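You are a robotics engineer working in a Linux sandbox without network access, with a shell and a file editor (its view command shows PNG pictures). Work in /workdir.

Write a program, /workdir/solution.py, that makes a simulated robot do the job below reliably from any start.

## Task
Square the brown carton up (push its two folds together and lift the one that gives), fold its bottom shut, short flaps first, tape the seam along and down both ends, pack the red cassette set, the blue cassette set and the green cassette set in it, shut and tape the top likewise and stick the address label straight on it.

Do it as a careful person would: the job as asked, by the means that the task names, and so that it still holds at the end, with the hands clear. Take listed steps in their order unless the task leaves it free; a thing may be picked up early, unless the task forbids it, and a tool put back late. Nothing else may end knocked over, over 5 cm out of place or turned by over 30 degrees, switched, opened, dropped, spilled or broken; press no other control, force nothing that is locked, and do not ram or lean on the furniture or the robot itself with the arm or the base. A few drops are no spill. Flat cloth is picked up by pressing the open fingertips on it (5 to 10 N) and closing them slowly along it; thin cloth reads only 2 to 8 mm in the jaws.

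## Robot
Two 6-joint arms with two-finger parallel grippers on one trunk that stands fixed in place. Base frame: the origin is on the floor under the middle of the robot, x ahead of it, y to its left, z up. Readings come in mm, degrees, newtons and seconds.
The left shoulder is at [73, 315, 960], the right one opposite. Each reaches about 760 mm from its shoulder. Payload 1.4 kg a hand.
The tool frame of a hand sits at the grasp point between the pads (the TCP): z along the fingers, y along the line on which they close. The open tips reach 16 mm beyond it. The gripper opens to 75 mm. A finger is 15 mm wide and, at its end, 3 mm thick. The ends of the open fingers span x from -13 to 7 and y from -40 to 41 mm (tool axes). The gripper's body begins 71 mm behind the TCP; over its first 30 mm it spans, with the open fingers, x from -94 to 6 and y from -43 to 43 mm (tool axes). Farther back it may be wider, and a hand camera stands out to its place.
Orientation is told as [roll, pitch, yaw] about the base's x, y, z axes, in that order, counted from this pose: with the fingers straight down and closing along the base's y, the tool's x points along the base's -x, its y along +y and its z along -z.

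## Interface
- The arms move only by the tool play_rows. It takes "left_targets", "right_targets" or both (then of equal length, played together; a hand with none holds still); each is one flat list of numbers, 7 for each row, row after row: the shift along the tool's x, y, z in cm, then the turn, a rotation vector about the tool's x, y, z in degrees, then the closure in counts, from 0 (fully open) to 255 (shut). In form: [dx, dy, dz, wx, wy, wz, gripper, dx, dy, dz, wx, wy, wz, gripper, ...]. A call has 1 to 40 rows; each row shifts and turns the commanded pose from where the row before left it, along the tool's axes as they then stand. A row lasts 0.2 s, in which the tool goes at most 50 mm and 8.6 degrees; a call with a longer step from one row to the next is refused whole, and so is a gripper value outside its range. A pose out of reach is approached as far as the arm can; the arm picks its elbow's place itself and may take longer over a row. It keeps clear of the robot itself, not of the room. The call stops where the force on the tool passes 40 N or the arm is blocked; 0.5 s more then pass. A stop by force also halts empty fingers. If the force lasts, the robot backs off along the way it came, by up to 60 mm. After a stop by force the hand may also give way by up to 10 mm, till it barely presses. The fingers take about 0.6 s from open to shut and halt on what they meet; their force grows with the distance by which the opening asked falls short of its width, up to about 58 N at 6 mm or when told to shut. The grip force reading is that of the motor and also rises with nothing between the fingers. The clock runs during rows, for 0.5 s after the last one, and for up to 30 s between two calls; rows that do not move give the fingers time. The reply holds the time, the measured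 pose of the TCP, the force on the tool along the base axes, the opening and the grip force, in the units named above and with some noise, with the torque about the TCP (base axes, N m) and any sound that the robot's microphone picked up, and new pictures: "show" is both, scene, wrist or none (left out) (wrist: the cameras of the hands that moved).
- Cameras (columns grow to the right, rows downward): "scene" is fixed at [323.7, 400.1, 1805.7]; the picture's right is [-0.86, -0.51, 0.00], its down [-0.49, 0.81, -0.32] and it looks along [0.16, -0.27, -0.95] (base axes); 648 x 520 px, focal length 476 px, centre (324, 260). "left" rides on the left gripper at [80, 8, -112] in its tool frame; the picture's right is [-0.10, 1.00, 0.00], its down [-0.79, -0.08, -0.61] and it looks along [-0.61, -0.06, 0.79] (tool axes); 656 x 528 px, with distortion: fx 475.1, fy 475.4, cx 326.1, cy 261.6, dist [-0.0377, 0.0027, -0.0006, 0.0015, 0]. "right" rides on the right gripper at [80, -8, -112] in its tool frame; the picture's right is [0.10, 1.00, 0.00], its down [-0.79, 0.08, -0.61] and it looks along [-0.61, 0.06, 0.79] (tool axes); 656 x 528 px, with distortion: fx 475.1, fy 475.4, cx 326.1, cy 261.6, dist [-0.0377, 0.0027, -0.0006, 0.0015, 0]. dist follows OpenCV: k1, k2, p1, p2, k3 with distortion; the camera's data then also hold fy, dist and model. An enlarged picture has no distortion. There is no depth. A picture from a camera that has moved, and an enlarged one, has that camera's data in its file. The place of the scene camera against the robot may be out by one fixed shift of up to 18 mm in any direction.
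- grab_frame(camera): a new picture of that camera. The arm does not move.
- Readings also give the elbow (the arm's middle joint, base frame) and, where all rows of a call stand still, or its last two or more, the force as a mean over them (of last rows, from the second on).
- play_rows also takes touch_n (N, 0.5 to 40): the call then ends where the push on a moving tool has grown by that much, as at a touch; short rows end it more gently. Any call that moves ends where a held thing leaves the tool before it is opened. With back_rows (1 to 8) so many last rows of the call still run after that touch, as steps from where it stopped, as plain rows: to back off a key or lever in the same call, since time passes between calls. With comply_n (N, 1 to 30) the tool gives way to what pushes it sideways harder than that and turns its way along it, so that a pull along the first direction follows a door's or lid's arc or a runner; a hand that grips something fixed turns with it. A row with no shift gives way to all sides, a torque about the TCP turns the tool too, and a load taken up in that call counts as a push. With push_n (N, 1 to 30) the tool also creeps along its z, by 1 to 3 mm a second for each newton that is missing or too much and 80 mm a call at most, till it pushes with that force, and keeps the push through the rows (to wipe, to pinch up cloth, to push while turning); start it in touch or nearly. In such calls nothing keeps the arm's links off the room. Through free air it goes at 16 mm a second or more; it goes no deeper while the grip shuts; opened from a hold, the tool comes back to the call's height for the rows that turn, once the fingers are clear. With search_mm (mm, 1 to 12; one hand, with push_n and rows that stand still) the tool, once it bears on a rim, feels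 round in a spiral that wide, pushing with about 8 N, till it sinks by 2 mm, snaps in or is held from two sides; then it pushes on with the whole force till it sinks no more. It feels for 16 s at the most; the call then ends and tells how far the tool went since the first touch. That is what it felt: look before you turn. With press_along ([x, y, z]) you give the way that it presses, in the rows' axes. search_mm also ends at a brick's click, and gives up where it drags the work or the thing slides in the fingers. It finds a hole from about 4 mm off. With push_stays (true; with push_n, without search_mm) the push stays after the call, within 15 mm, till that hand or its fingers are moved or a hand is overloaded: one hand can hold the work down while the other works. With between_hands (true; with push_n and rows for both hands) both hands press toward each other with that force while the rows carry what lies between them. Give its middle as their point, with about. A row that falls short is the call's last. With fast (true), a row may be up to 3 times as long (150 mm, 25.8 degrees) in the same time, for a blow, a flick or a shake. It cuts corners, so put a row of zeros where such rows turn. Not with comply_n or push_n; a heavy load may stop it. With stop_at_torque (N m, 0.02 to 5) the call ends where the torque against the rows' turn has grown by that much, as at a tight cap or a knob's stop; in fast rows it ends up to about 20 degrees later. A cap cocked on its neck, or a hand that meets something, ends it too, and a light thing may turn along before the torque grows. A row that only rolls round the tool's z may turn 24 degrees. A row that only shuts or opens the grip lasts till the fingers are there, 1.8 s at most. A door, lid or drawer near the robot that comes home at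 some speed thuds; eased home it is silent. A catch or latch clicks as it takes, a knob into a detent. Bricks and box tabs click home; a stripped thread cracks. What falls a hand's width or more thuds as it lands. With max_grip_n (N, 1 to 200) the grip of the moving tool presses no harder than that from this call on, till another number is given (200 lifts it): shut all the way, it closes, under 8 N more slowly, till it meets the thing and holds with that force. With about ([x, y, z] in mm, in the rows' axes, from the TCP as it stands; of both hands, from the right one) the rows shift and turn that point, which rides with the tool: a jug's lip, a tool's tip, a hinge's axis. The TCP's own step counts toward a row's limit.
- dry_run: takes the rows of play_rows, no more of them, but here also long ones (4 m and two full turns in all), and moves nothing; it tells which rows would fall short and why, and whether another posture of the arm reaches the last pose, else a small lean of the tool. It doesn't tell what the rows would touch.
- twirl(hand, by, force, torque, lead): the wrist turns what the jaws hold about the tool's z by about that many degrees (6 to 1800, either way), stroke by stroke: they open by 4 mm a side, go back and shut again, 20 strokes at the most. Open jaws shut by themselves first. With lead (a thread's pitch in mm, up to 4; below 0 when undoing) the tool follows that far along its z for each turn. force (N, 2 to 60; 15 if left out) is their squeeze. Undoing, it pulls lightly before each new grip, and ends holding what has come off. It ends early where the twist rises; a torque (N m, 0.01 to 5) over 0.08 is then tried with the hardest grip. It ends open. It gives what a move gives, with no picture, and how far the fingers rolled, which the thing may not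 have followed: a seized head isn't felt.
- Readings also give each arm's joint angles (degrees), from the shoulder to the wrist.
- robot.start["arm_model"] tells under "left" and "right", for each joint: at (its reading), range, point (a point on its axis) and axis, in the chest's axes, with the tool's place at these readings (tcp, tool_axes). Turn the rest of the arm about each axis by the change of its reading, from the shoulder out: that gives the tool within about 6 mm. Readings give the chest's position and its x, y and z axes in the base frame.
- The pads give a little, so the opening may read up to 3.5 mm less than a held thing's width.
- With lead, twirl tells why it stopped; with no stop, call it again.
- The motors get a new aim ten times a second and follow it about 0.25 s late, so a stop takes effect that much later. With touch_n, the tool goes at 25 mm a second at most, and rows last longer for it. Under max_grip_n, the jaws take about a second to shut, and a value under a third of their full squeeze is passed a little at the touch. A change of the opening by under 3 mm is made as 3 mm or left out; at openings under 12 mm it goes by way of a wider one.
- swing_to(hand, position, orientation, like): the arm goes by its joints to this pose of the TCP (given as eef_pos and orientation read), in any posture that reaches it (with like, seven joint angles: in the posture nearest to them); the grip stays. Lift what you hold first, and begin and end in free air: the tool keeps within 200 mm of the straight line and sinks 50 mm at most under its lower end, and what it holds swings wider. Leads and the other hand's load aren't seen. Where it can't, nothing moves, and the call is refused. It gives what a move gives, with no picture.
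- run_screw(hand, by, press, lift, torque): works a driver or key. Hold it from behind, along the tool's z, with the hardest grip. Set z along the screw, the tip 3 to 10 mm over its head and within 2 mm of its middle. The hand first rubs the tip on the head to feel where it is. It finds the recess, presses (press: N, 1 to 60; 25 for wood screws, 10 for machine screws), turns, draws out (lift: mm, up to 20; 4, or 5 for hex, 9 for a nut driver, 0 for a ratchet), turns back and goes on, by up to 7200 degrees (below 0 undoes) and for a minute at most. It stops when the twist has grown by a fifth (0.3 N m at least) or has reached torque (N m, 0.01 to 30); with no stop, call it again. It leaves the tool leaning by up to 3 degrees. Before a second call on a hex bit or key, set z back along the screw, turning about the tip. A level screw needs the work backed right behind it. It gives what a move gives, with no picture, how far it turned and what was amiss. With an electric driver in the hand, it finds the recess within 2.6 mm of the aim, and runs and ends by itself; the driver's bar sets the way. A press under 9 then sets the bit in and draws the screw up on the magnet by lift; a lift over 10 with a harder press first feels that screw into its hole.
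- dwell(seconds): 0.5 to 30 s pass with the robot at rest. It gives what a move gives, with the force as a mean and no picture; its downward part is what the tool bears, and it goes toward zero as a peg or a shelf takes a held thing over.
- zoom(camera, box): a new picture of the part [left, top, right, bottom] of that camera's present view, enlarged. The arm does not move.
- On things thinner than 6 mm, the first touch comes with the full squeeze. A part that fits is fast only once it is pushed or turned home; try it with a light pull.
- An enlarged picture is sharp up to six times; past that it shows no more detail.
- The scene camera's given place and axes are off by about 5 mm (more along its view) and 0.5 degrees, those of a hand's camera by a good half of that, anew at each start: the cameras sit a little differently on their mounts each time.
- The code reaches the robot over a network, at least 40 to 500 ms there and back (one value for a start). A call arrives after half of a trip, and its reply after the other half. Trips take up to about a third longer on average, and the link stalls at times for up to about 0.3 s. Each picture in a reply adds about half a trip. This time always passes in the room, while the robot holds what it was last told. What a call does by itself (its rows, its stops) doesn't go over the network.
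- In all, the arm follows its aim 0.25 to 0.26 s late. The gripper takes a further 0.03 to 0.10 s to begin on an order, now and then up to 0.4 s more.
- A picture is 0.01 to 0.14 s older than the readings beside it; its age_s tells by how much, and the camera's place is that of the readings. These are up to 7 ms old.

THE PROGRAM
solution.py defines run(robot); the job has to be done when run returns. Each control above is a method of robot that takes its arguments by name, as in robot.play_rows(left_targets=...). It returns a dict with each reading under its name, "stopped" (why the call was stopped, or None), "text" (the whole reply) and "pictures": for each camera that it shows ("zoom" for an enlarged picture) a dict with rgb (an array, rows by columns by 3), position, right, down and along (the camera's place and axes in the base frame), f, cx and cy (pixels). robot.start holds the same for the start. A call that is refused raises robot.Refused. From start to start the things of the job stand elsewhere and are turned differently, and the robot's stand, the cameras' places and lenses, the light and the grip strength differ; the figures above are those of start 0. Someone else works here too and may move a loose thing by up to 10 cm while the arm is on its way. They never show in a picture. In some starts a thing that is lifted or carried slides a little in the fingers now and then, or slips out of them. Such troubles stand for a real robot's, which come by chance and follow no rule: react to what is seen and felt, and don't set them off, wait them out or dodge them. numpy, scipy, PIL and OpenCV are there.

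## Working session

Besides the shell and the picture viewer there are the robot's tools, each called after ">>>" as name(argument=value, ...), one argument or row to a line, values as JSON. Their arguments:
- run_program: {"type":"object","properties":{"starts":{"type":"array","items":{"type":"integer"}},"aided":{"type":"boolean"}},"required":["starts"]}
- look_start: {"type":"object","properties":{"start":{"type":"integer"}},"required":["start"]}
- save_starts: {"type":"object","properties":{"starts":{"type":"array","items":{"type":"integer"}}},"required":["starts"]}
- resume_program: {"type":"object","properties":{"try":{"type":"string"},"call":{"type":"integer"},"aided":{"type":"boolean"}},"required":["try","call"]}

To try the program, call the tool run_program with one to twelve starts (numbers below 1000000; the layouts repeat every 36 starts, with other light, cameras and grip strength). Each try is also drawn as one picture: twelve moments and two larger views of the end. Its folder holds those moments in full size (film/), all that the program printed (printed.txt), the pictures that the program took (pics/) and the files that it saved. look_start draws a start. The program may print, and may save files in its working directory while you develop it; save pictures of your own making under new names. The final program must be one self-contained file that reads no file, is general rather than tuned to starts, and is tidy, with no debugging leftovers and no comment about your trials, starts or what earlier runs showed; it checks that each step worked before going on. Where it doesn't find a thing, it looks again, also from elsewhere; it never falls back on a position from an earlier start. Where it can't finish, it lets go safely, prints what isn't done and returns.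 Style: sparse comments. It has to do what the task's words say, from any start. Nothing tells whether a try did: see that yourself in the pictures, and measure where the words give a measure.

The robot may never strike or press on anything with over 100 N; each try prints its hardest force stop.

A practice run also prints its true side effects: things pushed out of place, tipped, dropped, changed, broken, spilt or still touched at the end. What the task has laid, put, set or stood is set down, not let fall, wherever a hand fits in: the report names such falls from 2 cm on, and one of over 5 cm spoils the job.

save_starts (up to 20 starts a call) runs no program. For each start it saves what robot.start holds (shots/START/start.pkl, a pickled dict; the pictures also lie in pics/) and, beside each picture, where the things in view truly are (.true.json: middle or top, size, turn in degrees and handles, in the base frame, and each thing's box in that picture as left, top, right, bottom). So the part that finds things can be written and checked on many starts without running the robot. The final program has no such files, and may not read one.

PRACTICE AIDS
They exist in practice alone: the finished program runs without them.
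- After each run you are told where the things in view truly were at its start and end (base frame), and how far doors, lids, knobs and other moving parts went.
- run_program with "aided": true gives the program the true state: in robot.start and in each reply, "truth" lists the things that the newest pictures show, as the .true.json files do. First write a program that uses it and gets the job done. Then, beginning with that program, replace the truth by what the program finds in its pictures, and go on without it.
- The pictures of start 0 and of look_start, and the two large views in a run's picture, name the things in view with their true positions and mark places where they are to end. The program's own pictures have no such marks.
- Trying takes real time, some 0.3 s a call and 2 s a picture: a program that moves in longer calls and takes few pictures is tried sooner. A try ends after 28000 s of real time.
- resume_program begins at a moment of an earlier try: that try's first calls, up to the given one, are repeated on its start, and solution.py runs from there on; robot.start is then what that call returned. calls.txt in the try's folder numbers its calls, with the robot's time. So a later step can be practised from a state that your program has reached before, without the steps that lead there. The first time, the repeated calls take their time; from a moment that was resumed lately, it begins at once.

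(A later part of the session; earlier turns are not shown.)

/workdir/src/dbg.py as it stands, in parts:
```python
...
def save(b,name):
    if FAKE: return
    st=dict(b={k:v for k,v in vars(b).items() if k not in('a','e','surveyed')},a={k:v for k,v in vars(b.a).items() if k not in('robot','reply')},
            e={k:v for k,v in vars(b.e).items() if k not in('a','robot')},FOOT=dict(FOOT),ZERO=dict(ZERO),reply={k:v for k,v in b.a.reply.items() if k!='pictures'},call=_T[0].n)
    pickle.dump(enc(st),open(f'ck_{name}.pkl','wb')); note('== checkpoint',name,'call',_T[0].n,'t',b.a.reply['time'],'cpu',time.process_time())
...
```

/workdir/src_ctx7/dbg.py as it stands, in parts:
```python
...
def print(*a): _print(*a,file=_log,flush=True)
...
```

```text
truly, at the start (base frame, mm): brown carton middle [365.0, -26.0, 742.0], turned -50.0 degrees; cassette set middle [515.0, 198.0, 776.0], turned 36.0 degrees; brown carton inside top [333.0, -53.0, 813.0], turned -50.0 degrees; cassette set middle [485.0, 329.0, 776.0], turned 64.0 degrees; cassette set middle [365.0, 204.0, 776.0], turned 5.0 degrees; address label middle [290.0, -374.0, 815.0], turned -99.0 degrees; brown carton front bottom flap middle [301.0, -80.0, 742.0], turned to 0.0 degrees (shut 90.0, open 0.0); brown carton left bottom flap middle [284.0, -54.0, 748.0], turned to 0.0 degrees (shut 90.0, open 0.0); brown carton back bottom flap middle [391.0, -187.0, 751.0], turned to 0.0 degrees (shut 90.0, open 0.0); brown carton left top flap middle [407.0, 48.0, 748.0], turned to 0.0 degrees (shut 90.0, open 0.0); brown carton left wall middle [346.0, -3.0, 748.0], turned to 2.0 degrees (shut 90.0, open 0.0); brown carton back wall middle [455.0, -133.0, 751.0], turned to 178.0 degrees (shut 90.0, open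 0.0); brown carton front top flap middle [429.0, 28.0, 742.0], turned to 0.0 degrees (shut 90.0, open 0.0); brown carton back top flap middle [519.0, -79.0, 751.0], turned to 0.0 degrees (shut 90.0, open 0.0); label feeder middle [315.0, -378.0, 777.0], turned -99.0 degrees; red tape gun middle [528.0, -398.0, 769.0], turned -85.0 degrees
truly, at the end (base frame, mm): brown carton middle [436.0, -102.0, 790.0], turned 137.0 degrees; address label middle [467.0, -66.0, 840.0], turned -133.0 degrees; brown carton right top flap middle [435.0, -2.0, 834.0], turned to 89.9 degrees (shut 90.0, open 0.0); brown carton back top flap middle [505.0, -19.0, 838.0], turned to 90.2 degrees (shut 90.0, open 0.0); brown carton front top flap middle [460.0, -76.0, 838.0], turned to 90.2 degrees (shut 90.0, open 0.0); brown carton right wall middle [407.0, 22.0, 790.0], turned to 87.6 degrees (shut 90.0, open 0.0); label feeder middle [315.0, -378.0, 777.0], turned -99.0 degrees; brown carton left top flap middle [530.0, -93.0, 834.0], turned to 89.9 degrees (shut 90.0, open 0.0); brown carton back wall middle [529.0, 7.0, 790.0], turned to 92.4 degrees (shut 90.0, open 0.0); brown carton right bottom flap middle [435.0, -2.0, 745.0], turned to 89.7 degrees (shut 90.0, open 0.0); brown carton left wall middle [557.0, -116.0, 790.0], turned to 87.6 degrees (shut 90.0, open 0.0); red tape gun middle [526.0, -400.0, 769.0], turned -86.0 degrees
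truly, parts that move: brown carton front bottom flap turns from 90 (shut) to 0 (open) degrees: 0 at the start, -0.7 to 90.4 on the way, 90 at the end; brown carton left bottom flap turns from 90 (shut) to 0 (open) degrees: 0 at the start, -0.9 to 100.6 on the way, 89.7 at the end; brown carton back bottom flap turns from 90 (shut) to 0 (open) degrees: 0 at the start, -15 to 90.3 on the way, 90 at the end; brown carton left top flap turns from 90 (shut) to 0 (open) degrees: 0 at the start, -0.8 to 97.6 on the way, 89.9 at the end; brown carton left wall turns from 90 (shut) to 0 (open) degrees: 2 at the start, 2 to 119 on the way, 87.6 at the end; brown carton back wall turns from 90 (shut) to 0 (open) degrees: 178 at the start, 61 to 178 on the way, 92.4 at the end; brown carton front top flap turns from 90 (shut) to 0 (open) degrees: 0 at the start, -2.2 to 90.3 on the way, 90.2 at the end; brown carton back top flap turns from 90 (shut) to 0 (open) degrees: 0 at the start, -0.5 to 90.3 on the way, 90.2 at the end
0 s: survey the table
148 s: find the things
148 s: make room
314 s: open the carton
459 s: stand it up
501 s: square it
538 s: fold the bottom shut
608 s: tape the bottom
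730 s: lay the gun back
730 s: turn it over
856 s: pack it
998 s: fold the top shut
1098 s: tape the top
1221 s: stick the label on
1327 s: lay the gun back
The carton is packed, taped and labelled.

start 193: the program ran to its end; ended at 1416 s after 808 calls; force stops 3, the hardest at 46 N; side effects: none; picture: runs/105_start193/film.png
truly, at the start (base frame, mm): brown carton middle [487.0, 71.0, 742.0], turned -88.0 degrees; cassette set middle [334.0, 405.0, 776.0], turned -81.0 degrees; brown carton inside top [444.0, 70.0, 813.0], turned -88.0 degrees; cassette set middle [346.0, 212.0, 776.0], turned 174.0 degrees; cassette set middle [508.0, 344.0, 776.0], turned -116.0 degrees; address label middle [305.0, -424.0, 815.0], turned -71.0 degrees; brown carton back bottom flap middle [408.0, -72.0, 751.0], turned to 0.0 degrees (shut 90.0, open 0.0); brown carton right bottom flap middle [413.0, -102.0, 744.0], turned to -0.0 degrees (shut 90.0, open 0.0); brown carton left bottom flap middle [406.0, 98.0, 748.0], turned to 0.0 degrees (shut 90.0, open 0.0); brown carton front bottom flap middle [403.0, 68.0, 742.0], turned to 0.0 degrees (shut 90.0, open 0.0); brown carton back wall middle [492.0, -68.0, 751.0], turned to 178.0 degrees (shut 90.0, open 0.0); brown carton left wall middle [485.0, 102.0, 748.0], turned to 2.0 degrees (shut 90.0, open 0.0); brown carton left top flap middle [565.0, 105.0, 748.0], turned to 0.0 degrees (shut 90.0, open 0.0); brown carton back top flap middle [576.0, -65.0, 751.0], turned to 0.0 degrees (shut 90.0, open 0.0); brown carton front top flap middle [570.0, 75.0, 742.0], turned to 0.0 degrees (shut 90.0, open 0.0); label feeder middle [330.0, -416.0, 777.0], turned -71.0 degrees
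truly, at the end (base frame, mm): brown carton middle [552.0, 2.0, 790.0], turned -46.0 degrees; cassette set middle [539.0, -83.0, 783.0], turned -136.0 degrees; brown carton inside top [501.0, -48.0, 748.0], turned -46.0 degrees; cassette set middle [506.0, -51.0, 779.0], turned -136.0 degrees; cassette set middle [467.0, -15.0, 783.0], turned 44.0 degrees; address label middle [305.0, -424.0, 815.0], turned -71.0 degrees; label feeder middle [330.0, -416.0, 777.0], turned -71.0 degrees; red tape gun middle [534.0, -447.0, 769.0], turned -101.0 degrees
truly, parts that move: brown carton back bottom flap turns from 90 (shut) to 0 (open) degrees: 0 at the start, -15.4 to 90.3 on the way, 90 at the end; brown carton right bottom flap turns from 90 (shut) to 0 (open) degrees: -0 at the start, -0 to 100.2 on the way, 89.7 at the end; brown carton left bottom flap turns from 90 (shut) to 0 (open) degrees: 0 at the start, 0 to 101.1 on the way, 89.7 at the end; brown carton front bottom flap turns from 90 (shut) to 0 (open) degrees: 0 at the start, -1.3 to 90.3 on the way, 90 at the end; brown carton back wall turns from 90 (shut) to 0 (open) degrees: 178 at the start, 59.5 to 178 on the way, 92.3 at the end; brown carton left wall turns from 90 (shut) to 0 (open) degrees: 2 at the start, 2 to 120.5 on the way, 87.7 at the end; brown carton left top flap turns from 90 (shut) to 0 (open) degrees: 0 at the start, -2.1 to 2.2 on the way, 1.5 at the end; brown carton back top flap turns from 90 (shut) to 0 (open) degrees: 0 at the start, -0.5 to 18 on the way, 4 at the end
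0 s: survey the table
151 s: find the things
151 s: make room
246 s: open the carton
599 s: stand it up
640 s: square it
677 s: fold the bottom shut
845 s: tape the bottom
964 s: lay the gun back
964 s: turn it over
1115 s: pack it
1248 s: fold the top shut
Trying again because a hand is held up at its work.
Trying again because a hand is held up at its work.
Stopped because a hand is held up at its work. Not done: fold the top shut; tape the top; stick the label on; lay the gun back

start 194: the program ran to its end; ended at 1530 s after 802 calls; force stops 0; side effects: none; picture: runs/105_start194/film.png
truly, at the start (base frame, mm): brown carton middle [506.0, 40.0, 742.0], turned -93.0 degrees; cassette set middle [473.0, 209.0, 776.0], turned 176.0 degrees; brown carton inside top [464.0, 42.0, 813.0], turned -93.0 degrees; cassette set middle [449.0, 292.0, 776.0], turned 26.0 degrees; cassette set middle [668.0, 323.0, 776.0], turned 89.0 degrees; address label middle [460.0, -263.0, 815.0], turned -101.0 degrees; brown carton back bottom flap middle [415.0, -95.0, 751.0], turned to 0.0 degrees (shut 90.0, open 0.0); brown carton left bottom flap middle [428.0, 74.0, 748.0], turned to 0.0 degrees (shut 90.0, open 0.0); brown carton right bottom flap middle [417.0, -125.0, 744.0], turned to -0.0 degrees (shut 90.0, open 0.0); brown carton front bottom flap middle [422.0, 45.0, 742.0], turned to 0.0 degrees (shut 90.0, open 0.0); brown carton left wall middle [508.0, 70.0, 748.0], turned to 2.0 degrees (shut 90.0, open 0.0); brown carton back wall middle [498.0, -100.0, 751.0], turned to 178.0 degrees (shut 90.0, open 0.0); brown carton left top flap middle [587.0, 66.0, 748.0], turned to 0.0 degrees (shut 90.0, open 0.0); label feeder middle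 [486.0, -268.0, 777.0], turned -101.0 degrees; brown carton front top flap middle [590.0, 36.0, 742.0], turned to 0.0 degrees (shut 90.0, open 0.0); brown carton back top flap middle [582.0, -104.0, 751.0], turned to 0.0 degrees (shut 90.0, open 0.0)
truly, at the end (base frame, mm): brown carton middle [537.0, 19.0, 790.0], turned -40.0 degrees; address label middle [476.0, -56.0, 840.0], turned -130.0 degrees; brown carton left top flap middle [440.0, 7.0, 834.0], turned to 89.9 degrees (shut 90.0, open 0.0); brown carton back top flap middle [468.0, -64.0, 838.0], turned to 90.2 degrees (shut 90.0, open 0.0); brown carton front top flap middle [514.0, -9.0, 838.0], turned to 90.2 degrees (shut 90.0, open 0.0); brown carton left wall middle [413.0, 30.0, 790.0], turned to 89.5 degrees (shut 90.0, open 0.0); brown carton right top flap middle [541.0, -79.0, 834.0], turned to 89.9 degrees (shut 90.0, open 0.0); brown carton back wall middle [445.0, -91.0, 790.0], turned to 90.5 degrees (shut 90.0, open 0.0); brown carton right wall middle [568.0, -102.0, 790.0], turned to 89.5 degrees (shut 90.0, open 0.0); label feeder middle [486.0, -268.0, 777.0], turned -101.0 degrees
truly, parts that move: brown carton back bottom flap turns from 90 (shut) to 0 (open) degrees: 0 at the start, -13.8 to 90.3 on the way, 90 at the end; brown carton left bottom flap turns from 90 (shut) to 0 (open) degrees: 0 at the start, 0 to 96.8 on the way, 89.7 at the end; brown carton right bottom flap turns from 90 (shut) to 0 (open) degrees: -0 at the start, -0.1 to 98.2 on the way, 89.7 at the end; brown carton front bottom flap turns from 90 (shut) to 0 (open) degrees: 0 at the start, -0.9 to 90.3 on the way, 90 at the end; brown carton left wall turns from 90 (shut) to 0 (open) degrees: 2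 at the start, 2 to 118.3 on the way, 89.5 at the end; brown carton back wall turns from 90 (shut) to 0 (open) degrees: 178 at the start, 61.7 to 178 on the way, 90.5 at the end; brown carton left top flap turns from 90 (shut) to 0 (open) degrees: 0 at the start, 0 to 99.4 on the way, 89.9 at the end; brown carton front top flap turns from 90 (shut) to 0 (open) degrees: 0 at the start, -0.6 to 90.3 on the way, 90.2 at the end
0 s: survey the table
160 s: find the things
160 s: make room
298 s: open the carton
436 s: stand it up
479 s: square it
518 s: fold the bottom shut
588 s: tape the bottom
715 s: lay the gun back
715 s: turn it over
837 s: pack it
1184 s: fold the top shut
1289 s: tape the top
1411 s: stick the label on
1529 s: lay the gun back
The carton is packed, taped and labelled.

start 195: the program ran to its end; ended at 1619 s after 752 calls; force stops 0; side effects: none; picture: runs/105_start195/film.png
truly, at the start (base frame, mm): brown carton middle [415.0, 150.0, 742.0], turned -90.0 degrees; cassette set middle [420.0, 315.0, 776.0], turned 2.0 degrees; brown carton inside top [373.0, 150.0, 813.0], turned -90.0 degrees; cassette set middle [340.0, 389.0, 776.0], turned -14.0 degrees; cassette set middle [378.0, 522.0, 776.0], turned 9.0 degrees; address label middle [355.0, -230.0, 815.0], turned -90.0 degrees; brown carton back bottom flap middle [331.0, 10.0, 751.0], turned to 0.0 degrees (shut 90.0, open 0.0); brown carton back wall middle [415.0, 10.0, 751.0], turned to 178.0 degrees (shut 90.0, open 0.0); brown carton left bottom flap middle [335.0, 180.0, 748.0], turned to 0.0 degrees (shut 90.0, open 0.0); brown carton front bottom flap middle [331.0, 150.0, 742.0], turned to 0.0 degrees (shut 90.0, open 0.0); brown carton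 left wall middle [415.0, 180.0, 748.0], turned to 2.0 degrees (shut 90.0, open 0.0); brown carton back top flap middle [499.0, 10.0, 751.0], turned to 0.0 degrees (shut 90.0, open 0.0); label feeder middle [381.0, -230.0, 777.0], turned -90.0 degrees; brown carton front top flap middle [499.0, 150.0, 742.0], turned to 0.0 degrees (shut 90.0, open 0.0); brown carton left top flap middle [495.0, 180.0, 748.0], turned to 0.0 degrees (shut 90.0, open 0.0)
truly, at the end (base frame, mm): brown carton middle [513.0, 119.0, 790.0], turned -27.0 degrees; address label middle [469.0, 31.0, 840.0], turned -118.0 degrees; brown carton left top flap middle [422.0, 85.0, 834.0], turned to 89.8 degrees (shut 90.0, open 0.0); brown carton front top flap middle [496.0, 87.0, 838.0], turned to 90.0 degrees (shut 90.0, open 0.0); brown carton back top flap middle [465.0, 22.0, 838.0], turned to 90.2 degrees (shut 90.0, open 0.0); brown carton left wall middle [390.0, 100.0, 790.0], turned to 89.3 degrees (shut 90.0, open 0.0); brown carton right top flap middle [539.0, 24.0, 834.0], turned to 89.8 degrees (shut 90.0, open 0.0); brown carton back wall middle [449.0, -10.0, 790.0], turned to 90.7 degrees (shut 90.0, open 0.0); brown carton left bottom flap middle [422.0, 85.0, 745.0], turned to 89.7 degrees (shut 90.0, open 0.0); brown carton right wall middle [571.0, 8.0, 790.0], turned to 89.3 degrees (shut 90.0, open 0.0); label feeder middle [381.0, -230.0, 777.0], turned -90.0 degrees
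truly, parts that move: brown carton back bottom flap turns from 90 (shut) to 0 (open) degrees: 0 at the start, -16.6 to 90.4 on the way, 90 at the end; brown carton back wall turns from 90 (shut) to 0 (open) degrees: 178 at the start, 59.7 to 178 on the way, 90.7 at the end; brown carton left bottom flap turns from 90 (shut) to 0 (open) degrees: 0 at the start, 0 to 101.2 on the way, 89.7 at the end; brown carton front bottom flap turns from 90 (shut) to 0 (open) degrees: 0 at the start, -1 to 90.3 on the way, 90 at the end; brown carton left wall turns from 90 (shut) to 0 (open) degrees: 2 at the start, 2 to 120.3 on the way, 89.3 at the end; brown carton back top flap turns from 90 (shut) to 0 (open) degrees: 0 at the start, -1.1 to 90.3 on the way, 90.2 at the end; brown carton front top flap turns from 90 (shut) to 0 (open) degrees: 0 at the start, -0.3 to 90 on the way, 90 at the end; brown carton left top flap turns from 90 (shut) to 0 (open) degrees: 0 at the start, -1.5 to 101.1 on the way, 89.8 at the end
0 s: survey the table
184 s: find the things
184 s: make room
330 s: open the carton
478 s: stand it up
525 s: square it
566 s: fold the bottom shut
698 s: tape the bottom
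886 s: lay the gun back
886 s: turn it over
1066 s: pack it
1229 s: fold the top shut
1356 s: tape the top
1490 s: stick the label on
1618 s: lay the gun back
The carton is packed, taped and labelled.

start 196: the program ran to its end; ended at 1473 s after 764 calls; force stops 0; side effects: none; picture: runs/105_start196/film.png
truly, at the start (base frame, mm): brown carton middle [400.0, 91.0, 742.0], turned -59.0 degrees; cassette set middle [430.0, 268.0, 776.0], turned 174.0 degrees; brown carton inside top [364.0, 69.0, 813.0], turned -59.0 degrees; cassette set middle [462.0, 382.0, 776.0], turned -8.0 degrees; cassette set middle [597.0, 387.0, 776.0], turned 89.0 degrees; address label middle [385.0, -329.0, 815.0], turned -61.0 degrees; brown carton front bottom flap middle [328.0, 47.0, 742.0], turned to 0.0 degrees (shut 90.0, open 0.0); brown carton left bottom flap middle [316.0, 75.0, 748.0], turned to 0.0 degrees (shut 90.0, open 0.0); brown carton back bottom flap middle [400.0, -73.0, 751.0], turned to 0.0 degrees (shut 90.0, open 0.0); brown carton left wall middle [384.0, 116.0, 748.0], turned to 2.0 degrees (shut 90.0, open 0.0); brown carton back wall middle [472.0, -29.0, 751.0], turned to 178.0 degrees (shut 90.0, open 0.0); brown carton left top flap middle [453.0, 158.0, 748.0], turned to 0.0 degrees (shut 90.0, open 0.0); brown carton front top flap middle [471.0, 134.0, 742.0], turned to 0.0 degrees (shut 90.0, open 0.0); brown carton back top flap middle [544.0, 14.0, 751.0], turned to 0.0 degrees (shut 90.0, open 0.0); label feeder middle [408.0, -316.0, 777.0], turned -61.0 degrees
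truly, at the end (base frame, mm): brown carton middle [481.0, -75.0, 790.0], turned -175.0 degrees; address label middle [475.0, -29.0, 840.0], turned -85.0 degrees; brown carton back top flap middle [470.0, 32.0, 838.0], turned to 90.1 degrees (shut 90.0, open 0.0); brown carton right top flap middle [408.0, -10.0, 834.0], turned to 89.8 degrees (shut 90.0, open 0.0); brown carton front top flap middle [478.0, -40.0, 838.0], turned to 90.1 degrees (shut 90.0, open 0.0); brown carton left top flap middle [540.0, 2.0, 834.0], turned to 89.8 degrees (shut 90.0, open 0.0); brown carton back wall middle [467.0, 68.0, 790.0], turned to 90.4 degrees (shut 90.0, open 0.0); brown carton right wall middle [373.0, -13.0, 790.0], turned to 89.6 degrees (shut 90.0, open 0.0); brown carton left wall middle [576.0, 6.0, 790.0], turned to 89.6 degrees (shut 90.0, open 0.0); brown carton right bottom flap middle [408.0, -10.0, 745.0], turned to 89.7 degrees (shut 90.0, open 0.0); label feeder middle [408.0, -316.0, 777.0], turned -61.0 degrees; leaflet middle [771.0, 69.0, 873.0], turned -100.0 degrees
truly, parts that move: brown carton front bottom flap turns from 90 (shut) to 0 (open) degrees: 0 at the start, -1 to 90.3 on the way, 90 at the end; brown carton left bottom flap turns from 90 (shut) to 0 (open) degrees: 0 at the start, 0 to 102.9 on the way, 89.7 at the end; brown carton back bottom flap turns from 90 (shut) to 0 (open) degrees: 0 at the start, -15.6 to 90.3 on the way, 90 at the end; brown carton left wall turns from 90 (shut) to 0 (open) degrees: 2 at the start, 2 to 119.8 on the way, 89.6 at the end; brown carton back wall turns from 90 (shut) to 0 (open) degrees: 178 at the start, 60.2 to 178 on the way, 90.4 at the end; brown carton left top flap turns from 90 (shut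) to 0 (open) degrees: 0 at the start, -0.3 to 93.3 on the way, 89.8 at the end; brown carton front top flap turns from 90 (shut) to 0 (open) degrees: 0 at the start, -1.1 to 90.3 on the way, 90.1 at the end; brown carton back top flap turns from 90 (shut) to 0 (open) degrees: 0 at the start, -0.7 to 90.3 on the way, 90.1 at the end
0 s: survey the table
152 s: find the things
152 s: make room
291 s: open the carton
471 s: stand it up
513 s: square it
552 s: fold the bottom shut
624 s: tape the bottom
762 s: lay the gun back
762 s: turn it over
884 s: pack it
1027 s: fold the top shut
1127 s: tape the top
1250 s: stick the label on
1473 s: lay the gun back
The carton is packed, taped and labelled.

start 197: the program ran to its end; ended at 1274 s after 724 calls; force stops 0; side effects: none; picture: runs/105_start197/film.png
truly, at the start (base frame, mm): brown carton middle [452.0, 169.0, 742.0], turned -89.0 degrees; cassette set middle [557.0, 363.0, 776.0], turned 79.0 degrees; brown carton inside top [409.0, 169.0, 813.0], turned -89.0 degrees; cassette set middle [423.0, 397.0, 776.0], turned -167.0 degrees; cassette set middle [551.0, 512.0, 776.0], turned 145.0 degrees; address label middle [455.0, -230.0, 815.0], turned -90.0 degrees; brown carton back bottom flap middle [369.0, 29.0, 751.0], turned to 0.0 degrees (shut 90.0, open 0.0); brown carton back wall middle [453.0, 30.0, 751.0], turned to 178.0 degrees (shut 90.0, open 0.0); brown carton left bottom flap middle [371.0, 199.0, 748.0], turned to 0.0 degrees (shut 90.0, open 0.0); brown carton front bottom flap middle [368.0, 169.0, 742.0], turned to 0.0 degrees (shut 90.0, open 0.0); brown carton left wall middle [451.0, 200.0, 748.0], turned to 2.0 degrees (shut 90.0, open 0.0); brown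 carton back top flap middle [537.0, 30.0, 751.0], turned to 0.0 degrees (shut 90.0, open 0.0); label feeder middle [481.0, -230.0, 777.0], turned -90.0 degrees; brown carton left top flap middle [531.0, 200.0, 748.0], turned to 0.0 degrees (shut 90.0, open 0.0); brown carton front top flap middle [535.0, 170.0, 742.0], turned to 0.0 degrees (shut 90.0, open 0.0)
truly, at the end (base frame, mm): brown carton middle [530.0, 96.0, 790.0], turned -32.0 degrees; address label middle [479.0, 12.0, 840.0], turned -122.0 degrees; brown carton left top flap middle [436.0, 70.0, 834.0], turned to 89.9 degrees (shut 90.0, open 0.0); brown carton back top flap middle [473.0, 4.0, 838.0], turned to 90.2 degrees (shut 90.0, open 0.0); brown carton front top flap middle [511.0, 66.0, 838.0], turned to 90.2 degrees (shut 90.0, open 0.0); brown carton left wall middle [406.0, 89.0, 790.0], turned to 89.6 degrees (shut 90.0, open 0.0); brown carton right top flap middle [548.0, 0.0, 834.0], turned to 89.9 degrees (shut 90.0, open 0.0); brown carton back wall middle [455.0, -26.0, 790.0], turned to 90.4 degrees (shut 90.0, open 0.0); brown carton left bottom flap middle [436.0, 70.0, 745.0], turned to 89.7 degrees (shut 90.0, open 0.0); brown carton right wall middle [579.0, -19.0, 790.0], turned to 89.6 degrees (shut 90.0, open 0.0); label feeder middle [481.0, -230.0, 777.0], turned -90.0 degrees
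truly, parts that move: brown carton back bottom flap turns from 90 (shut) to 0 (open) degrees: 0 at the start, -15.2 to 90.3 on the way, 90 at the end; brown carton back wall turns from 90 (shut) to 0 (open) degrees: 178 at the start, 60.2 to 178 on the way, 90.4 at the end; brown carton left bottom flap turns from 90 (shut) to 0 (open) degrees: 0 at the start, -0.2 to 98.3 on the way, 89.7 at the end; brown carton front bottom flap turns from 90 (shut) to 0 (open) degrees: 0 at the start, -0.8 to 90.3 on the way, 90 at the end; brown carton left wall turns from 90 (shut) to 0 (open) degrees: 2 at the start, 2 to 119.8 on the way, 89.6 at the end; brown carton back top flap turns from 90 (shut) to 0 (open) degrees: 0 at the start, -1 to 90.3 on the way, 90.2 at the end; brown carton left top flap turns from 90 (shut) to 0 (open) degrees: 0 at the start, 0 to 100.8 on the way, 89.9 at the end; brown carton front top flap turns from 90 (shut) to 0 (open) degrees: 0 at the start, -0.8 to 90.3 on the way, 90.2 at the end
0 s: survey the table
136 s: find the things
136 s: make room
285 s: open the carton
416 s: stand it up
460 s: square it
496 s: fold the bottom shut
561 s: tape the bottom
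675 s: lay the gun back
675 s: turn it over
795 s: pack it
952 s: fold the top shut
1049 s: tape the top
1161 s: stick the label on
1274 s: lay the gun back
The carton is packed, taped and labelled.

start 198: the program ran to its end; ended at 1354 s after 702 calls; force stops 0; side effects: none; picture: runs/105_start198/film.png
truly, at the start (base frame, mm): brown carton middle [468.0, -88.0, 742.0], turned -84.0 degrees; cassette set middle [522.0, 87.0, 776.0], turned 174.0 degrees; brown carton inside top [426.0, -92.0, 813.0], turned -84.0 degrees; cassette set middle [561.0, 179.0, 776.0], turned -25.0 degrees; cassette set middle [573.0, 341.0, 776.0], turned -50.0 degrees; address label middle [422.0, -420.0, 815.0], turned -75.0 degrees; brown carton front bottom flap middle [384.0, -96.0, 742.0], turned to 0.0 degrees (shut 90.0, open 0.0); brown carton left bottom flap middle [385.0, -66.0, 748.0], turned to 0.0 degrees (shut 90.0, open 0.0); brown carton back bottom flap middle [398.0, -235.0, 751.0], turned to 0.0 degrees (shut 90.0, open 0.0); brown carton left wall middle [465.0, -58.0, 748.0], turned to 2.0 degrees (shut 90.0, open 0.0); brown carton back wall middle [482.0, -227.0, 751.0], turned to 178.0 degrees (shut 90.0, open 0.0); brown carton left top flap middle [544.0, -50.0, 748.0], turned to 0.0 degrees (shut 90.0, open 0.0); brown carton front top flap middle [551.0, -80.0, 742.0], turned to 0.0 degrees (shut 90.0, open 0.0); brown carton back top flap middle [565.0, -219.0, 751.0], turned to 0.0 degrees (shut 90.0, open 0.0); label feeder middle [447.0, -413.0, 777.0], turned -75.0 degrees
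truly, at the end (base frame, mm): brown carton middle [463.0, -102.0, 790.0], turned 173.0 degrees; address label middle [468.0, -56.0, 840.0], turned -97.0 degrees; brown carton right top flap middle [404.0, -22.0, 834.0], turned to 89.9 degrees (shut 90.0, open 0.0); brown carton back top flap middle [473.0, 6.0, 838.0], turned to 90.2 degrees (shut 90.0, open 0.0); brown carton front top flap middle [467.0, -66.0, 838.0], turned to 90.2 degrees (shut 90.0, open 0.0); brown carton left top flap middle [535.0, -39.0, 834.0], turned to 89.9 degrees (shut 90.0, open 0.0); brown carton right wall middle [369.0, -18.0, 790.0], turned to 88.9 degrees (shut 90.0, open 0.0); brown carton back wall middle [477.0, 41.0, 790.0], turned to 91.1 degrees (shut 90.0, open 0.0); brown carton left wall middle [571.0, -42.0, 790.0], turned to 88.9 degrees (shut 90.0, open 0.0); label feeder middle [447.0, -413.0, 777.0], turned -75.0 degrees
truly, parts that move: brown carton front bottom flap turns from 90 (shut) to 0 (open) degrees: 0 at the start, -0.2 to 90.4 on the way, 90 at the end; brown carton left bottom flap turns from 90 (shut) to 0 (open) degrees: 0 at the start, -0.5 to 104.7 on the way, 89.7 at the end; brown carton back bottom flap turns from 90 (shut) to 0 (open) degrees: 0 at the start, -16.6 to 90.3 on the way, 90 at the end; brown carton left wall turns from 90 (shut) to 0 (open) degrees: 2 at the start, 2 to 118.8 on the way, 88.9 at the end; brown carton back wall turns from 90 (shut) to 0 (open) degrees: 178 at the start, 61.2 to 178 on the way, 91.1 at the end; brown carton left top flap turns from 90 (shut) to 0 (open) degrees: 0 at the start, 0 to 98 on the way, 89.9 at the end; brown carton front top flap turns from 90 (shut) to 0 (open) degrees: 0 at the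 start, -0.8 to 90.3 on the way, 90.2 at the end; brown carton back top flap turns from 90 (shut) to 0 (open) degrees: 0 at the start, -0.9 to 90.3 on the way, 90.2 at the end
0 s: survey the table
157 s: find the things
157 s: make room
297 s: open the carton
432 s: stand it up
473 s: square it
512 s: fold the bottom shut
583 s: tape the bottom
712 s: lay the gun back
712 s: turn it over
834 s: pack it
976 s: fold the top shut
1079 s: tape the top
1205 s: stick the label on
1353 s: lay the gun back
The carton is packed, taped and labelled.

start 199: the program ran to its end; ended at 1227 s after 695 calls; force stops 0; side effects: none; picture: runs/105_start199/film.png
truly, at the start (base frame, mm): brown carton middle [430.0, 36.0, 742.0], turned -121.0 degrees; cassette set middle [380.0, 225.0, 776.0], turned -14.0 degrees; brown carton inside top [394.0, 58.0, 813.0], turned -121.0 degrees; cassette set middle [346.0, 319.0, 776.0], turned 178.0 degrees; cassette set middle [474.0, 342.0, 776.0], turned -128.0 degrees; address label middle [370.0, -348.0, 815.0], turned -95.0 degrees; label feeder middle [396.0, -350.0, 777.0], turned -95.0 degrees; brown carton left bottom flap middle [377.0, 103.0, 748.0], turned to 0.0 degrees (shut 90.0, open 0.0); brown carton front bottom flap middle [358.0, 80.0, 742.0], turned to 0.0 degrees (shut 90.0, open 0.0); brown carton left wall middle [446.0, 62.0, 748.0], turned to 2.0 degrees (shut 90.0, open 0.0); red tape gun middle [548.0, -354.0, 769.0], turned -90.0 degrees; brown carton back bottom flap middle [285.0, -40.0, 751.0], turned to 0.0 degrees (shut 90.0, open 0.0); brown carton left top flap middle [514.0, 20.0, 748.0], turned to 0.0 degrees (shut 90.0, open 0.0); brown carton right top flap middle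 [410.0, -151.0, 744.0], turned to -0.0 degrees (shut 90.0, open 0.0); brown carton front top flap middle [501.0, -8.0, 742.0], turned to 0.0 degrees (shut 90.0, open 0.0); brown carton right wall middle [341.0, -109.0, 744.0], turned to 2.0 degrees (shut 90.0, open 0.0)
truly, at the end (base frame, mm): brown carton middle [439.0, -83.0, 790.0], turned 137.0 degrees; address label middle [471.0, -49.0, 840.0], turned -132.0 degrees; brown carton right top flap middle [438.0, 16.0, 834.0], turned to 89.9 degrees (shut 90.0, open 0.0); brown carton front top flap middle [463.0, -57.0, 838.0], turned to 90.2 degrees (shut 90.0, open 0.0); brown carton right wall middle [411.0, 40.0, 790.0], turned to 88.3 degrees (shut 90.0, open 0.0); brown carton back top flap middle [509.0, -1.0, 838.0], turned to 90.1 degrees (shut 90.0, open 0.0); brown carton left top flap middle [534.0, -75.0, 834.0], turned to 89.9 degrees (shut 90.0, open 0.0); brown carton back wall middle [533.0, 25.0, 790.0], turned to 91.7 degrees (shut 90.0, open 0.0); label feeder middle [396.0, -350.0, 777.0], turned -95.0 degrees; brown carton left wall middle [561.0, -98.0, 790.0], turned to 88.3 degrees (shut 90.0, open 0.0); red tape gun middle [539.0, -353.0, 769.0], turned -90.0 degrees; leaflet middle [716.0, 64.0, 873.0], turned -71.0 degrees
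truly, parts that move: brown carton left bottom flap turns from 90 (shut) to 0 (open) degrees: 0 at the start, -1.4 to 101.6 on the way, 89.7 at the end; brown carton front bottom flap turns from 90 (shut) to 0 (open) degrees: 0 at the start, -0.7 to 90.4 on the way, 90 at the end; brown carton left wall turns from 90 (shut) to 0 (open) degrees: 2 at the start, 2 to 119.9 on the way, 88.3 at the end; brown carton back bottom flap turns from 90 (shut) to 0 (open) degrees: 0 at the start, -14.9 to 90.2 on the way, 90 at the end; brown carton left top flap turns from 90 (shut) to 0 (open) degrees: 0 at the start, 0 to 98.5 on the way, 89.9 at the end; brown carton right top flap turns from 90 (shut) to 0 (open) degrees: -0 at the start, -0.8 to 100.5 on the way, 89.9 at the end; brown carton front top flap turns from 90 (shut) to 0 (open) degrees: 0 at the start, -1.1 to 90.4 on the way, 90.2 at the end; brown carton right wall turns from 90 (shut) to 0 (open) degrees: 2 at the start, 2 to 119.9 on the way, 88.3 at the end
0 s: survey the table
134 s: find the things
134 s: make room
289 s: open the carton
415 s: stand it up
455 s: square it
491 s: fold the bottom shut
557 s: tape the bottom
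674 s: lay the gun back
674 s: turn it over
783 s: pack it
912 s: fold the top shut
1008 s: tape the top
1126 s: stick the label on
1227 s: lay the gun back
The carton is packed, taped and labelled.

start 200: the program ran to its end; ended at 1396 s after 725 calls; force stops 0; side effects: none; picture: runs/105_start200/film.png
truly, at the start (base frame, mm): brown carton middle [442.0, 92.0, 742.0], turned -95.0 degrees; cassette set middle [628.0, 250.0, 776.0], turned -145.0 degrees; brown carton inside top [400.0, 95.0, 813.0], turned -95.0 degrees; cassette set middle [464.0, 300.0, 776.0], turned 72.0 degrees; cassette set middle [499.0, 453.0, 776.0], turned 58.0 degrees; address label middle [389.0, -288.0, 815.0], turned -98.0 degrees; brown carton back bottom flap middle [347.0, -41.0, 751.0], turned to 0.0 degrees (shut 90.0, open 0.0); brown carton left bottom flap middle [365.0, 128.0, 748.0], turned to 0.0 degrees (shut 90.0, open 0.0); brown carton front bottom flap middle [359.0, 99.0, 742.0], turned to 0.0 degrees (shut 90.0, open 0.0); brown carton back wall middle [431.0, -47.0, 751.0], turned to 178.0 degrees (shut 90.0, open 0.0); brown carton left wall middle [445.0, 122.0, 748.0], turned to 2.0 degrees (shut 90.0, open 0.0); brown carton left top flap middle [524.0, 116.0, 748.0], turned to 0.0 degrees (shut 90.0, open 0.0); brown carton back top flap middle [515.0, -54.0, 751.0], turned to 0.0 degrees (shut 90.0, open 0.0); brown carton front top flap middle [526.0, 85.0, 742.0], turned to 0.0 degrees (shut 90.0, open 0.0); label feeder middle [415.0, -291.0, 777.0], turned -98.0 degrees
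truly, at the end (base frame, mm): brown carton middle [438.0, -78.0, 790.0], turned 137.0 degrees; address label middle [470.0, -45.0, 841.0], turned -133.0 degrees; brown carton right top flap middle [437.0, 22.0, 834.0], turned to 89.8 degrees (shut 90.0, open 0.0); brown carton right wall middle [410.0, 46.0, 790.0], turned to 87.7 degrees (shut 90.0, open 0.0); brown carton front top flap middle [463.0, -52.0, 838.0], turned to 90.1 degrees (shut 90.0, open 0.0); brown carton back top flap middle [507.0, 5.0, 838.0], turned to 89.5 degrees (shut 90.0, open 0.0); brown carton left top flap middle [533.0, -69.0, 834.0], turned to 89.8 degrees (shut 90.0, open 0.0); brown carton back wall middle [532.0, 31.0, 790.0], turned to 92.3 degrees (shut 90.0, open 0.0); brown carton left wall middle [560.0, -92.0, 790.0], turned to 87.7 degrees (shut 90.0, open 0.0); label feeder middle [415.0, -291.0, 777.0], turned -98.0 degrees
truly, parts that move: brown carton back bottom flap turns from 90 (shut) to 0 (open) degrees: 0 at the start, -13.9 to 90.3 on the way, 90 at the end; brown carton left bottom flap turns from 90 (shut) to 0 (open) degrees: 0 at the start, 0 to 102.9 on the way, 89.7 at the end; brown carton front bottom flap turns from 90 (shut) to 0 (open) degrees: 0 at the start, -1.3 to 90.4 on the way, 90 at the end; brown carton back wall turns from 90 (shut) to 0 (open) degrees: 178 at the start, 60.1 to 178 on the way, 92.3 at the end; brown carton left wall turns from 90 (shut) to 0 (open) degrees: 2 at the start, 2 to 119.9 on the way, 87.7 at the end; brown carton left top flap turns from 90 (shut) to 0 (open) degrees: 0 at the start, 0 to 96.8 on the way, 89.8 at the end; brown carton back top flap turns from 90 (shut) to 0 (open) degrees: 0 at the start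, -1.1 to 89.5 on the way, 89.5 at the end; brown carton front top flap turns from 90 (shut) to 0 (open) degrees: 0 at the start, -1.3 to 90.3 on the way, 90.1 at the end
0 s: survey the table
148 s: find the things
148 s: make room
302 s: open the carton
448 s: stand it up
490 s: square it
529 s: fold the bottom shut
597 s: tape the bottom
720 s: lay the gun back
720 s: turn it over
859 s: pack it
1064 s: fold the top shut
1163 s: tape the top
1284 s: stick the label on
1396 s: lay the gun back
The carton is packed, taped and labelled.
```

```bash
cd /workdir && cat ends.sh; ./ends.sh 105; ls runs/105_start189/film | head -20
```

```text
#!/bin/bash
# ends.sh RUN : last step and troubles of each start of a run
cd /workdir; for d in $(ls -d runs/$1* | sort -V); do echo "${d#*start}: $(grep '^>>' $d/log.txt | tail -1 | cut -c4-) | $(grep -E '^(DONE|GAVE UP)' $d/log.txt) | stops $(grep -c '^STOP' $d/log.txt) | $(grep checkpoint $d/log.txt | tail -1 | cut -d' ' -f4-)"; awk '/^>>/{s=$2} /^TROUBLE/{print "      ["s"] "$0}' $d/log.txt | cut -c1-200; grep -A30 'Traceback\|File "sol' $d/log.txt | grep -E 'Error' | cut -c1-200; done
189:  |  | stops  | 
190:  |  | stops  | 
191:  |  | stops  | 
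192:  |  | stops  | 
193:  |  | stops  | 
194:  |  | stops  | 
195:  |  | stops  | 
196:  |  | stops  | 
197:  |  | stops  | 
198:  |  | stops  | 
199:  |  | stops  | 
200:  |  | stops  | 
00_0s.png
01_24s.png
02_72s.png
03_121s.png
04_224s.png
05_313s.png
06_483s.png
07_667s.png
08_831s.png
09_975s.png
10_1204s.png
11_1405s.pnggrep: runs/105_start189/log.txt: No such file or directory
grep: runs/105_start189/log.txt: No such file or directory
grep: runs/105_start189/log.txt: No such file or directory
grep: runs/105_start189/log.txt: No such file or directory
awk: fatal: cannot open file `runs/105_start189/log.txt' for reading: No such file or directory
grep: runs/105_start189/log.txt: No such file or directory
grep: runs/105_start190/log.txt: No such file or directory
grep: runs/105_start190/log.txt: No such file or directory
grep: runs/105_start190/log.txt: No such file or directory
grep: runs/105_start190/log.txt: No such file or directory
awk: fatal: cannot open file `runs/105_start190/log.txt' for reading: No such file or directory
grep: runs/105_start190/log.txt: No such file or directory
grep: runs/105_start191/log.txt: No such file or directory
grep: runs/105_start191/log.txt: No such file or directory
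grep: runs/105_start191/log.txt: No such file or directory
grep: runs/105_start191/log.txt: No such file or directory
awk: fatal: cannot open file `runs/105_start191/log.txt' for reading: No such file or directory
grep: runs/105_start191/log.txt: No such file or directory
grep: runs/105_start192/log.txt: No such file or directory
grep: runs/105_start192/log.txt: No such file or directory
grep: runs/105_start192/log.txt: No such file or directory
grep: runs/105_start192/log.txt: No such file or directory
awk: fatal: cannot open file `runs/105_start192/log.txt' for reading: No such file or directory
grep: runs/105_start192/log.txt: No such file or directory
grep: runs/105_start193/log.txt: No such file or directory
grep: runs/105_start193/log.txt: No such file or directory
grep: runs/105_start193/log.txt: No such file or directory
grep: runs/105_start193/log.txt: No such file or directory
awk: fatal: cannot open file `runs/105_start193/log.txt' for reading: No such file or directory
grep: runs/105_start193/log.txt: No such file or directory
grep: runs/105_start194/log.txt: No such file or directory
grep: runs/105_start194/log.txt: No such file or directory
grep: runs/105_start194/log.txt: No such file or directory
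grep: runs/105_start194/log.txt: No such file or directory
awk: fatal: cannot open file `runs/105_start194/log.txt' for reading: No such file or directory
grep: runs/105_start194/log.txt: No such file or directory
grep: runs/105_start195/log.txt: No such file or directory
grep: runs/105_start195/log.txt: No such file or directory
grep: runs/105_start195/log.txt: No such file or directory
grep: runs/105_start195/log.txt: No such file or directory
awk: fatal: cannot open file `runs/105_start195/log.txt' for reading: No such file or directory
grep: runs/105_start195/log.txt: No such file or directory
grep: runs/105_start196/log.txt: No such file or directory
grep: runs/105_start196/log.txt: No such file or directory
grep: runs/105_start196/log.txt: No such file or directory
grep: runs/105_start196/log.txt: No such file or directory
awk: fatal: cannot open file `runs/105_start196/log.txt' for reading: No such file or directory
grep: runs/105_start196/log.txt: No such file or directory
grep: runs/105_start197/log.txt: No such file or directory
grep: runs/105_start197/log.txt: No such file or directory
grep: runs/105_start197/log.txt: No such file or directory
grep: runs/105_start197/log.txt: No such file or directory
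awk: fatal: cannot open file `runs/105_start197/log.txt' for reading: No such file or directory
grep: runs/105_start197/log.txt: No such file or directory
grep: runs/105_start198/log.txt: No such file or directory
grep: runs/105_start198/log.txt: No such file or directory
grep: runs/105_start198/log.txt: No such file or directory
grep: runs/105_start198/log.txt: No such file or directory
awk: fatal: cannot open file `runs/105_start198/log.txt' for reading: No such file or directory
grep: runs/105_start198/log.txt: No such file or directory
grep: runs/105_start199/log.txt: No such file or directory
grep: runs/105_start199/log.txt: No such file or directory
grep: runs/105_start199/log.txt: No such file or directory
grep: runs/105_start199/log.txt: No such file or directory
awk: fatal: cannot open file `runs/105_start199/log.txt' for reading: No such file or directory
grep: runs/105_start199/log.txt: No such file or directory
grep: runs/105_start200/log.txt: No such file or directory
grep: runs/105_start200/log.txt: No such file or directory
grep: runs/105_start200/log.txt: No such file or directory
grep: runs/105_start200/log.txt: No such file or directory
awk: fatal: cannot open file `runs/105_start200/log.txt' for reading: No such file or directory
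grep: runs/105_start200/log.txt: No such file or directory
```

View /workdir/runs/105_start193/film.png

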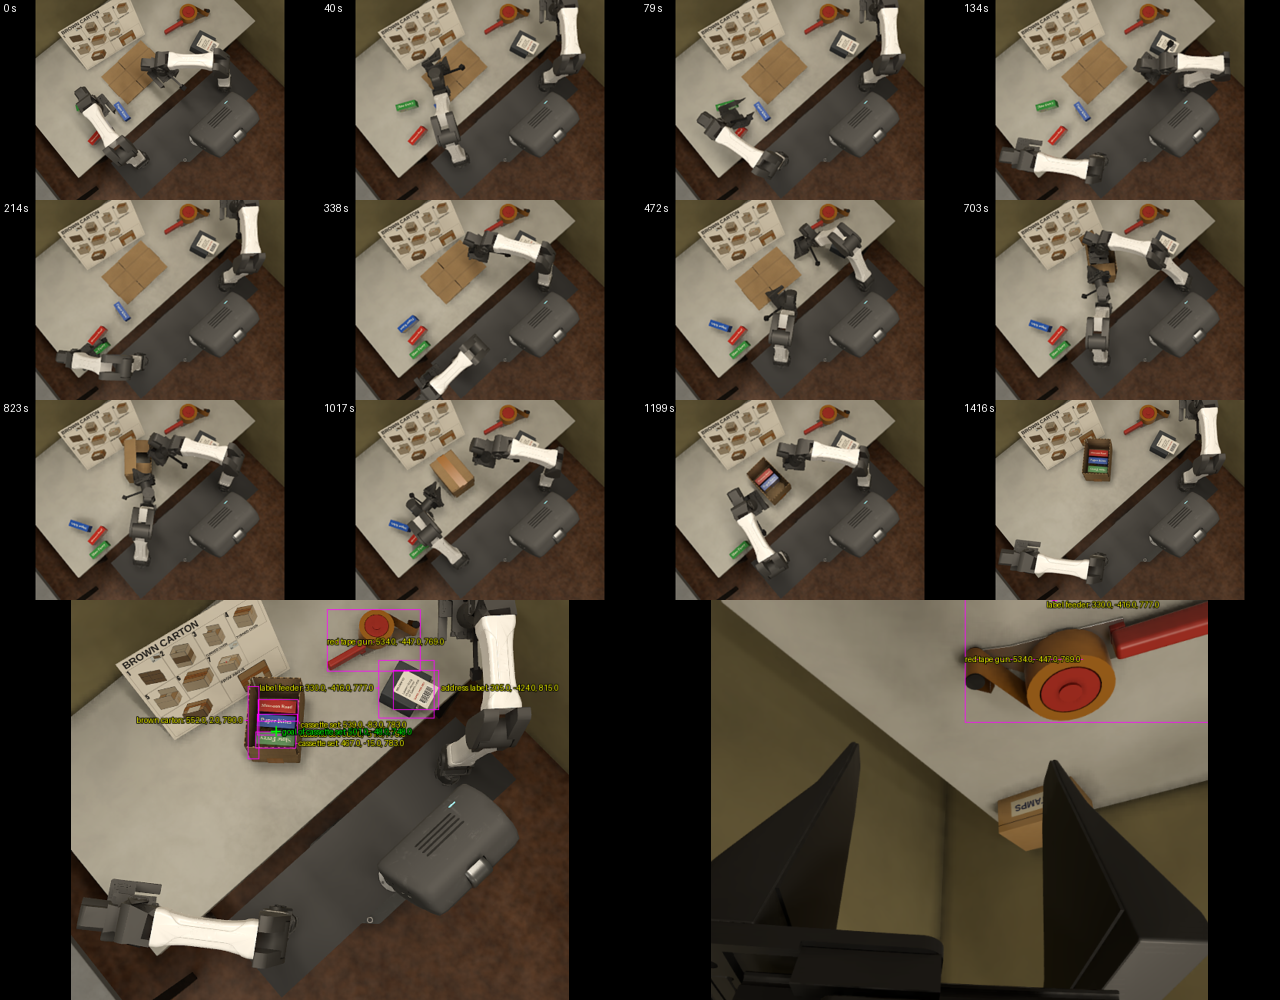

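```bash
cd /workdir && ls runs/105_start189 runs/105_start189/film; python3 -c "
from PIL import Image
for f in ['runs/105_start189/film.png','runs/105_start189/film/11_1405s.png']: print(Image.open(f).size)"; ls runs/105_start189/pics | tail -30; cat pc.py; tail -80 runs/105_start193/calls.txt | cut -c1-200
```

```text
runs/105_start189:
calls.txt
film
film.png
pics
printed.txt
solution.py

runs/105_start189/film:
00_0s.png
01_24s.png
02_72s.png
03_121s.png
04_224s.png
05_313s.png
06_483s.png
07_667s.png
08_831s.png
09_975s.png
10_1204s.png
11_1405s.png
(1280, 1000)
(640, 400)
672_left.json
672_left.png
707_left.json
707_left.png
709_right.json
709_right.png
710_zoom.json
710_zoom.png
714_left.json
714_left.png
715_zoom.json
715_zoom.png
721_right.json
721_right.png
722_zoom.json
722_zoom.png
729_zoom.json
729_zoom.png
735_left.json
735_left.png
736_zoom.json
736_zoom.png
742_left.json
742_left.png
743_zoom.json
743_zoom.png
762_left.json
762_left.png
763_zoom.json
763_zoom.png
from tools import *
# pc.py COLS W RUN:call,call ... : pictures taken at these calls
import re
ims=[]
for spec in sys.argv[3:]:
    run,calls=spec.split(':'); d='runs/'+run
    pics=sorted((f for f in glob.glob(d+'/pics/*.png') if not os.path.basename(f).startswith('000')),key=lambda f:int(os.path.basename(f).split('_')[0]))
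    takes=[int(l.split()[0]) for l in open(d+'/calls.txt') if l.split()[-1] in ('zoom','grab_frame')]
    for c in map(int,calls.split(',')):
        k=min(range(len(takes)),key=lambda i:abs(takes[i]-c))
        im=(255*(np.array(Image.open(pics[k]).convert('RGB'))/255.)**.7).astype(np.uint8); cv2.putText(im,f'{run[-2:]} #{takes[k]}',(4,22),0,.8,(255,255,0),2); ims.append(im)
grid(ims,int(sys.argv[1]),int(sys.argv[2]))
729 1293.1 s play_rows
730 1293.9 s play_rows
731 1295.9 s play_rows
732 1299.5 s play_rows
733 1300.5 s play_rows
734 1304.2 s play_rows
735 1305.2 s play_rows
736 1308.2 s play_rows
737 1311.5 s play_rows
738 1312.6 s dwell
739 1312.7 s grab_frame
740 1313.9 s dwell
741 1314.0 s grab_frame
742 1314.1 s zoom
743 1314.9 s zoom
744 1315.0 s zoom
745 1321.1 s play_rows
746 1323.1 s play_rows
747 1324.2 s dwell
748 1324.3 s grab_frame
749 1325.4 s dwell
750 1325.5 s grab_frame
751 1325.7 s zoom
752 1327.6 s play_rows
753 1329.9 s play_rows
754 1330.7 s play_rows
755 1331.5 s play_rows
756 1333.5 s play_rows
757 1334.4 s play_rows
758 1335.2 s play_rows
759 1337.2 s play_rows
760 1340.9 s play_rows
761 1344.3 s play_rows
762 1345.5 s play_rows
763 1348.8 s play_rows
764 1352.2 s play_rows
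765 1353.2 s dwell
766 1353.3 s grab_frame
767 1354.5 s dwell
768 1354.6 s grab_frame
769 1354.7 s zoom
770 1355.5 s zoom
771 1355.7 s zoom
772 1362.0 s play_rows
773 1365.0 s play_rows
774 1368.5 s play_rows
775 1369.6 s dwell
776 1369.7 s grab_frame
777 1370.9 s dwell
778 1371.0 s grab_frame
779 1371.1 s zoom
780 1375.3 s play_rows
781 1377.0 s play_rows
782 1378.9 s play_rows
783 1381.2 s play_rows
784 1384.5 s play_rows
785 1385.5 s dwell
786 1385.7 s grab_frame
787 1386.8 s dwell
788 1387.0 s grab_frame
789 1387.2 s zoom
790 1390.2 s play_rows
791 1392.3 s play_rows
792 1393.4 s dwell
793 1393.4 s grab_frame
794 1394.6 s dwell
795 1394.7 s grab_frame
796 1394.8 s zoom
797 1396.7 s play_rows
798 1399.8 s play_rows
799 1400.6 s play_rows
800 1401.4 s play_rows
801 1403.4 s play_rows
802 1404.2 s play_rows
803 1405.0 s play_rows
804 1407.0 s play_rows
805 1410.7 s play_rows
806 1411.7 s play_rows
807 1415.1 s play_rows
808 1416.1 s play_rows
```

```bash
cd /workdir && python3 - <<'E'
from PIL import Image, ImageDraw
import glob,numpy as np
ims=[]
for s in range(189,201):
    if s==193: continue
    f=sorted(glob.glob(f'runs/105_start{s}/film/*.png'))[-1]
    im=Image.open(f).convert('RGB')
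    a=np.array(im).astype(int)
    ims.append((s,im))
W=Image.new('RGB',(1600,1200))
for i,(s,im) in enumerate(ims):
    c=im.crop((170,0,470,300)).resize((400,400),Image.LANCZOS); c=Image.fromarray((255*(np.array(c)/255.)**.75).astype(np.uint8)); ImageDraw.Draw(c).text((5,5),str(s),fill=(255,255,0))
    W.paste(c,(i%4*400,i//4*400))
W.save('/tmp/ends105.png')
E
grep -n "def tape_lies\|def tape_seen\|seen, 0.05" -B22 -A4 solution.py | sed -n 1,70p; grep -n "^def tape\|^def check_tape\|^def lay_tape" solution.py
```

```text
2580-    if p[2] < box.middle[2] + DEPTH / 2 + 45:
2581-        a.move(side, p + Z * 10, R, speed=5)
2582-        a.shift(side, Z * 15 - R[:, 2] * 55)
2583-
2584-
2585-def tape_contrast(view, points, across):
2586-    """How far the picture at the points differs from that beside the strip; nan if they are hidden."""
2587-    rows = points[:, None] + np.outer((-52, -44, -36, -12, -7, 9, 36, 44, 52), across)
2588-    step = vec(-0.5, 1, -0.5) @ view.sample(view.tones(), rows).reshape(-1, 3, 3, 3).mean((0, 2))
2589-    return norm(step) if view.sample(view.free, rows).min() > 0.9 else np.nan
2590-
2591-
2592-def strip_lies(b):
2593-    """Whether no bare card is seen along the seam or where the strip should end."""
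2594-    box = b.box
2595-    length, across = box.axes.T[:2]
2596-    end = box.at(-LENGTH / 2 - 3.5, 0, DEPTH / 2) - np.outer((12, 20, 28), Z)
2597-    hand_view, scene = b.e.look('left', end[1], b.blocks(), bearing(length), 40, 330), b.e.scene(box.middle)
2598-    tops = [box.at(along, 0, DEPTH / 2 + 1.5) + np.outer((-12, 0, 12), length) for along in (-70, 0, 70)]
2599-    seen = [np.fmax(*(tape_contrast(view, points, across) for view in (hand_view, scene))) for points in tops]
2600-    if unit(end[1] - hand_view.p) @ length > 0.5:
2601-        seen.append(tape_contrast(hand_view, end, across))
2602:    return not np.any(np.less(seen, 0.05))
2603-
2604-
2605-def taping_score(b, box):
2606-    blocks = b.blocks('carton', 'gun')
2585:def tape_contrast(view, points, across):
2610:def tape(b):
```

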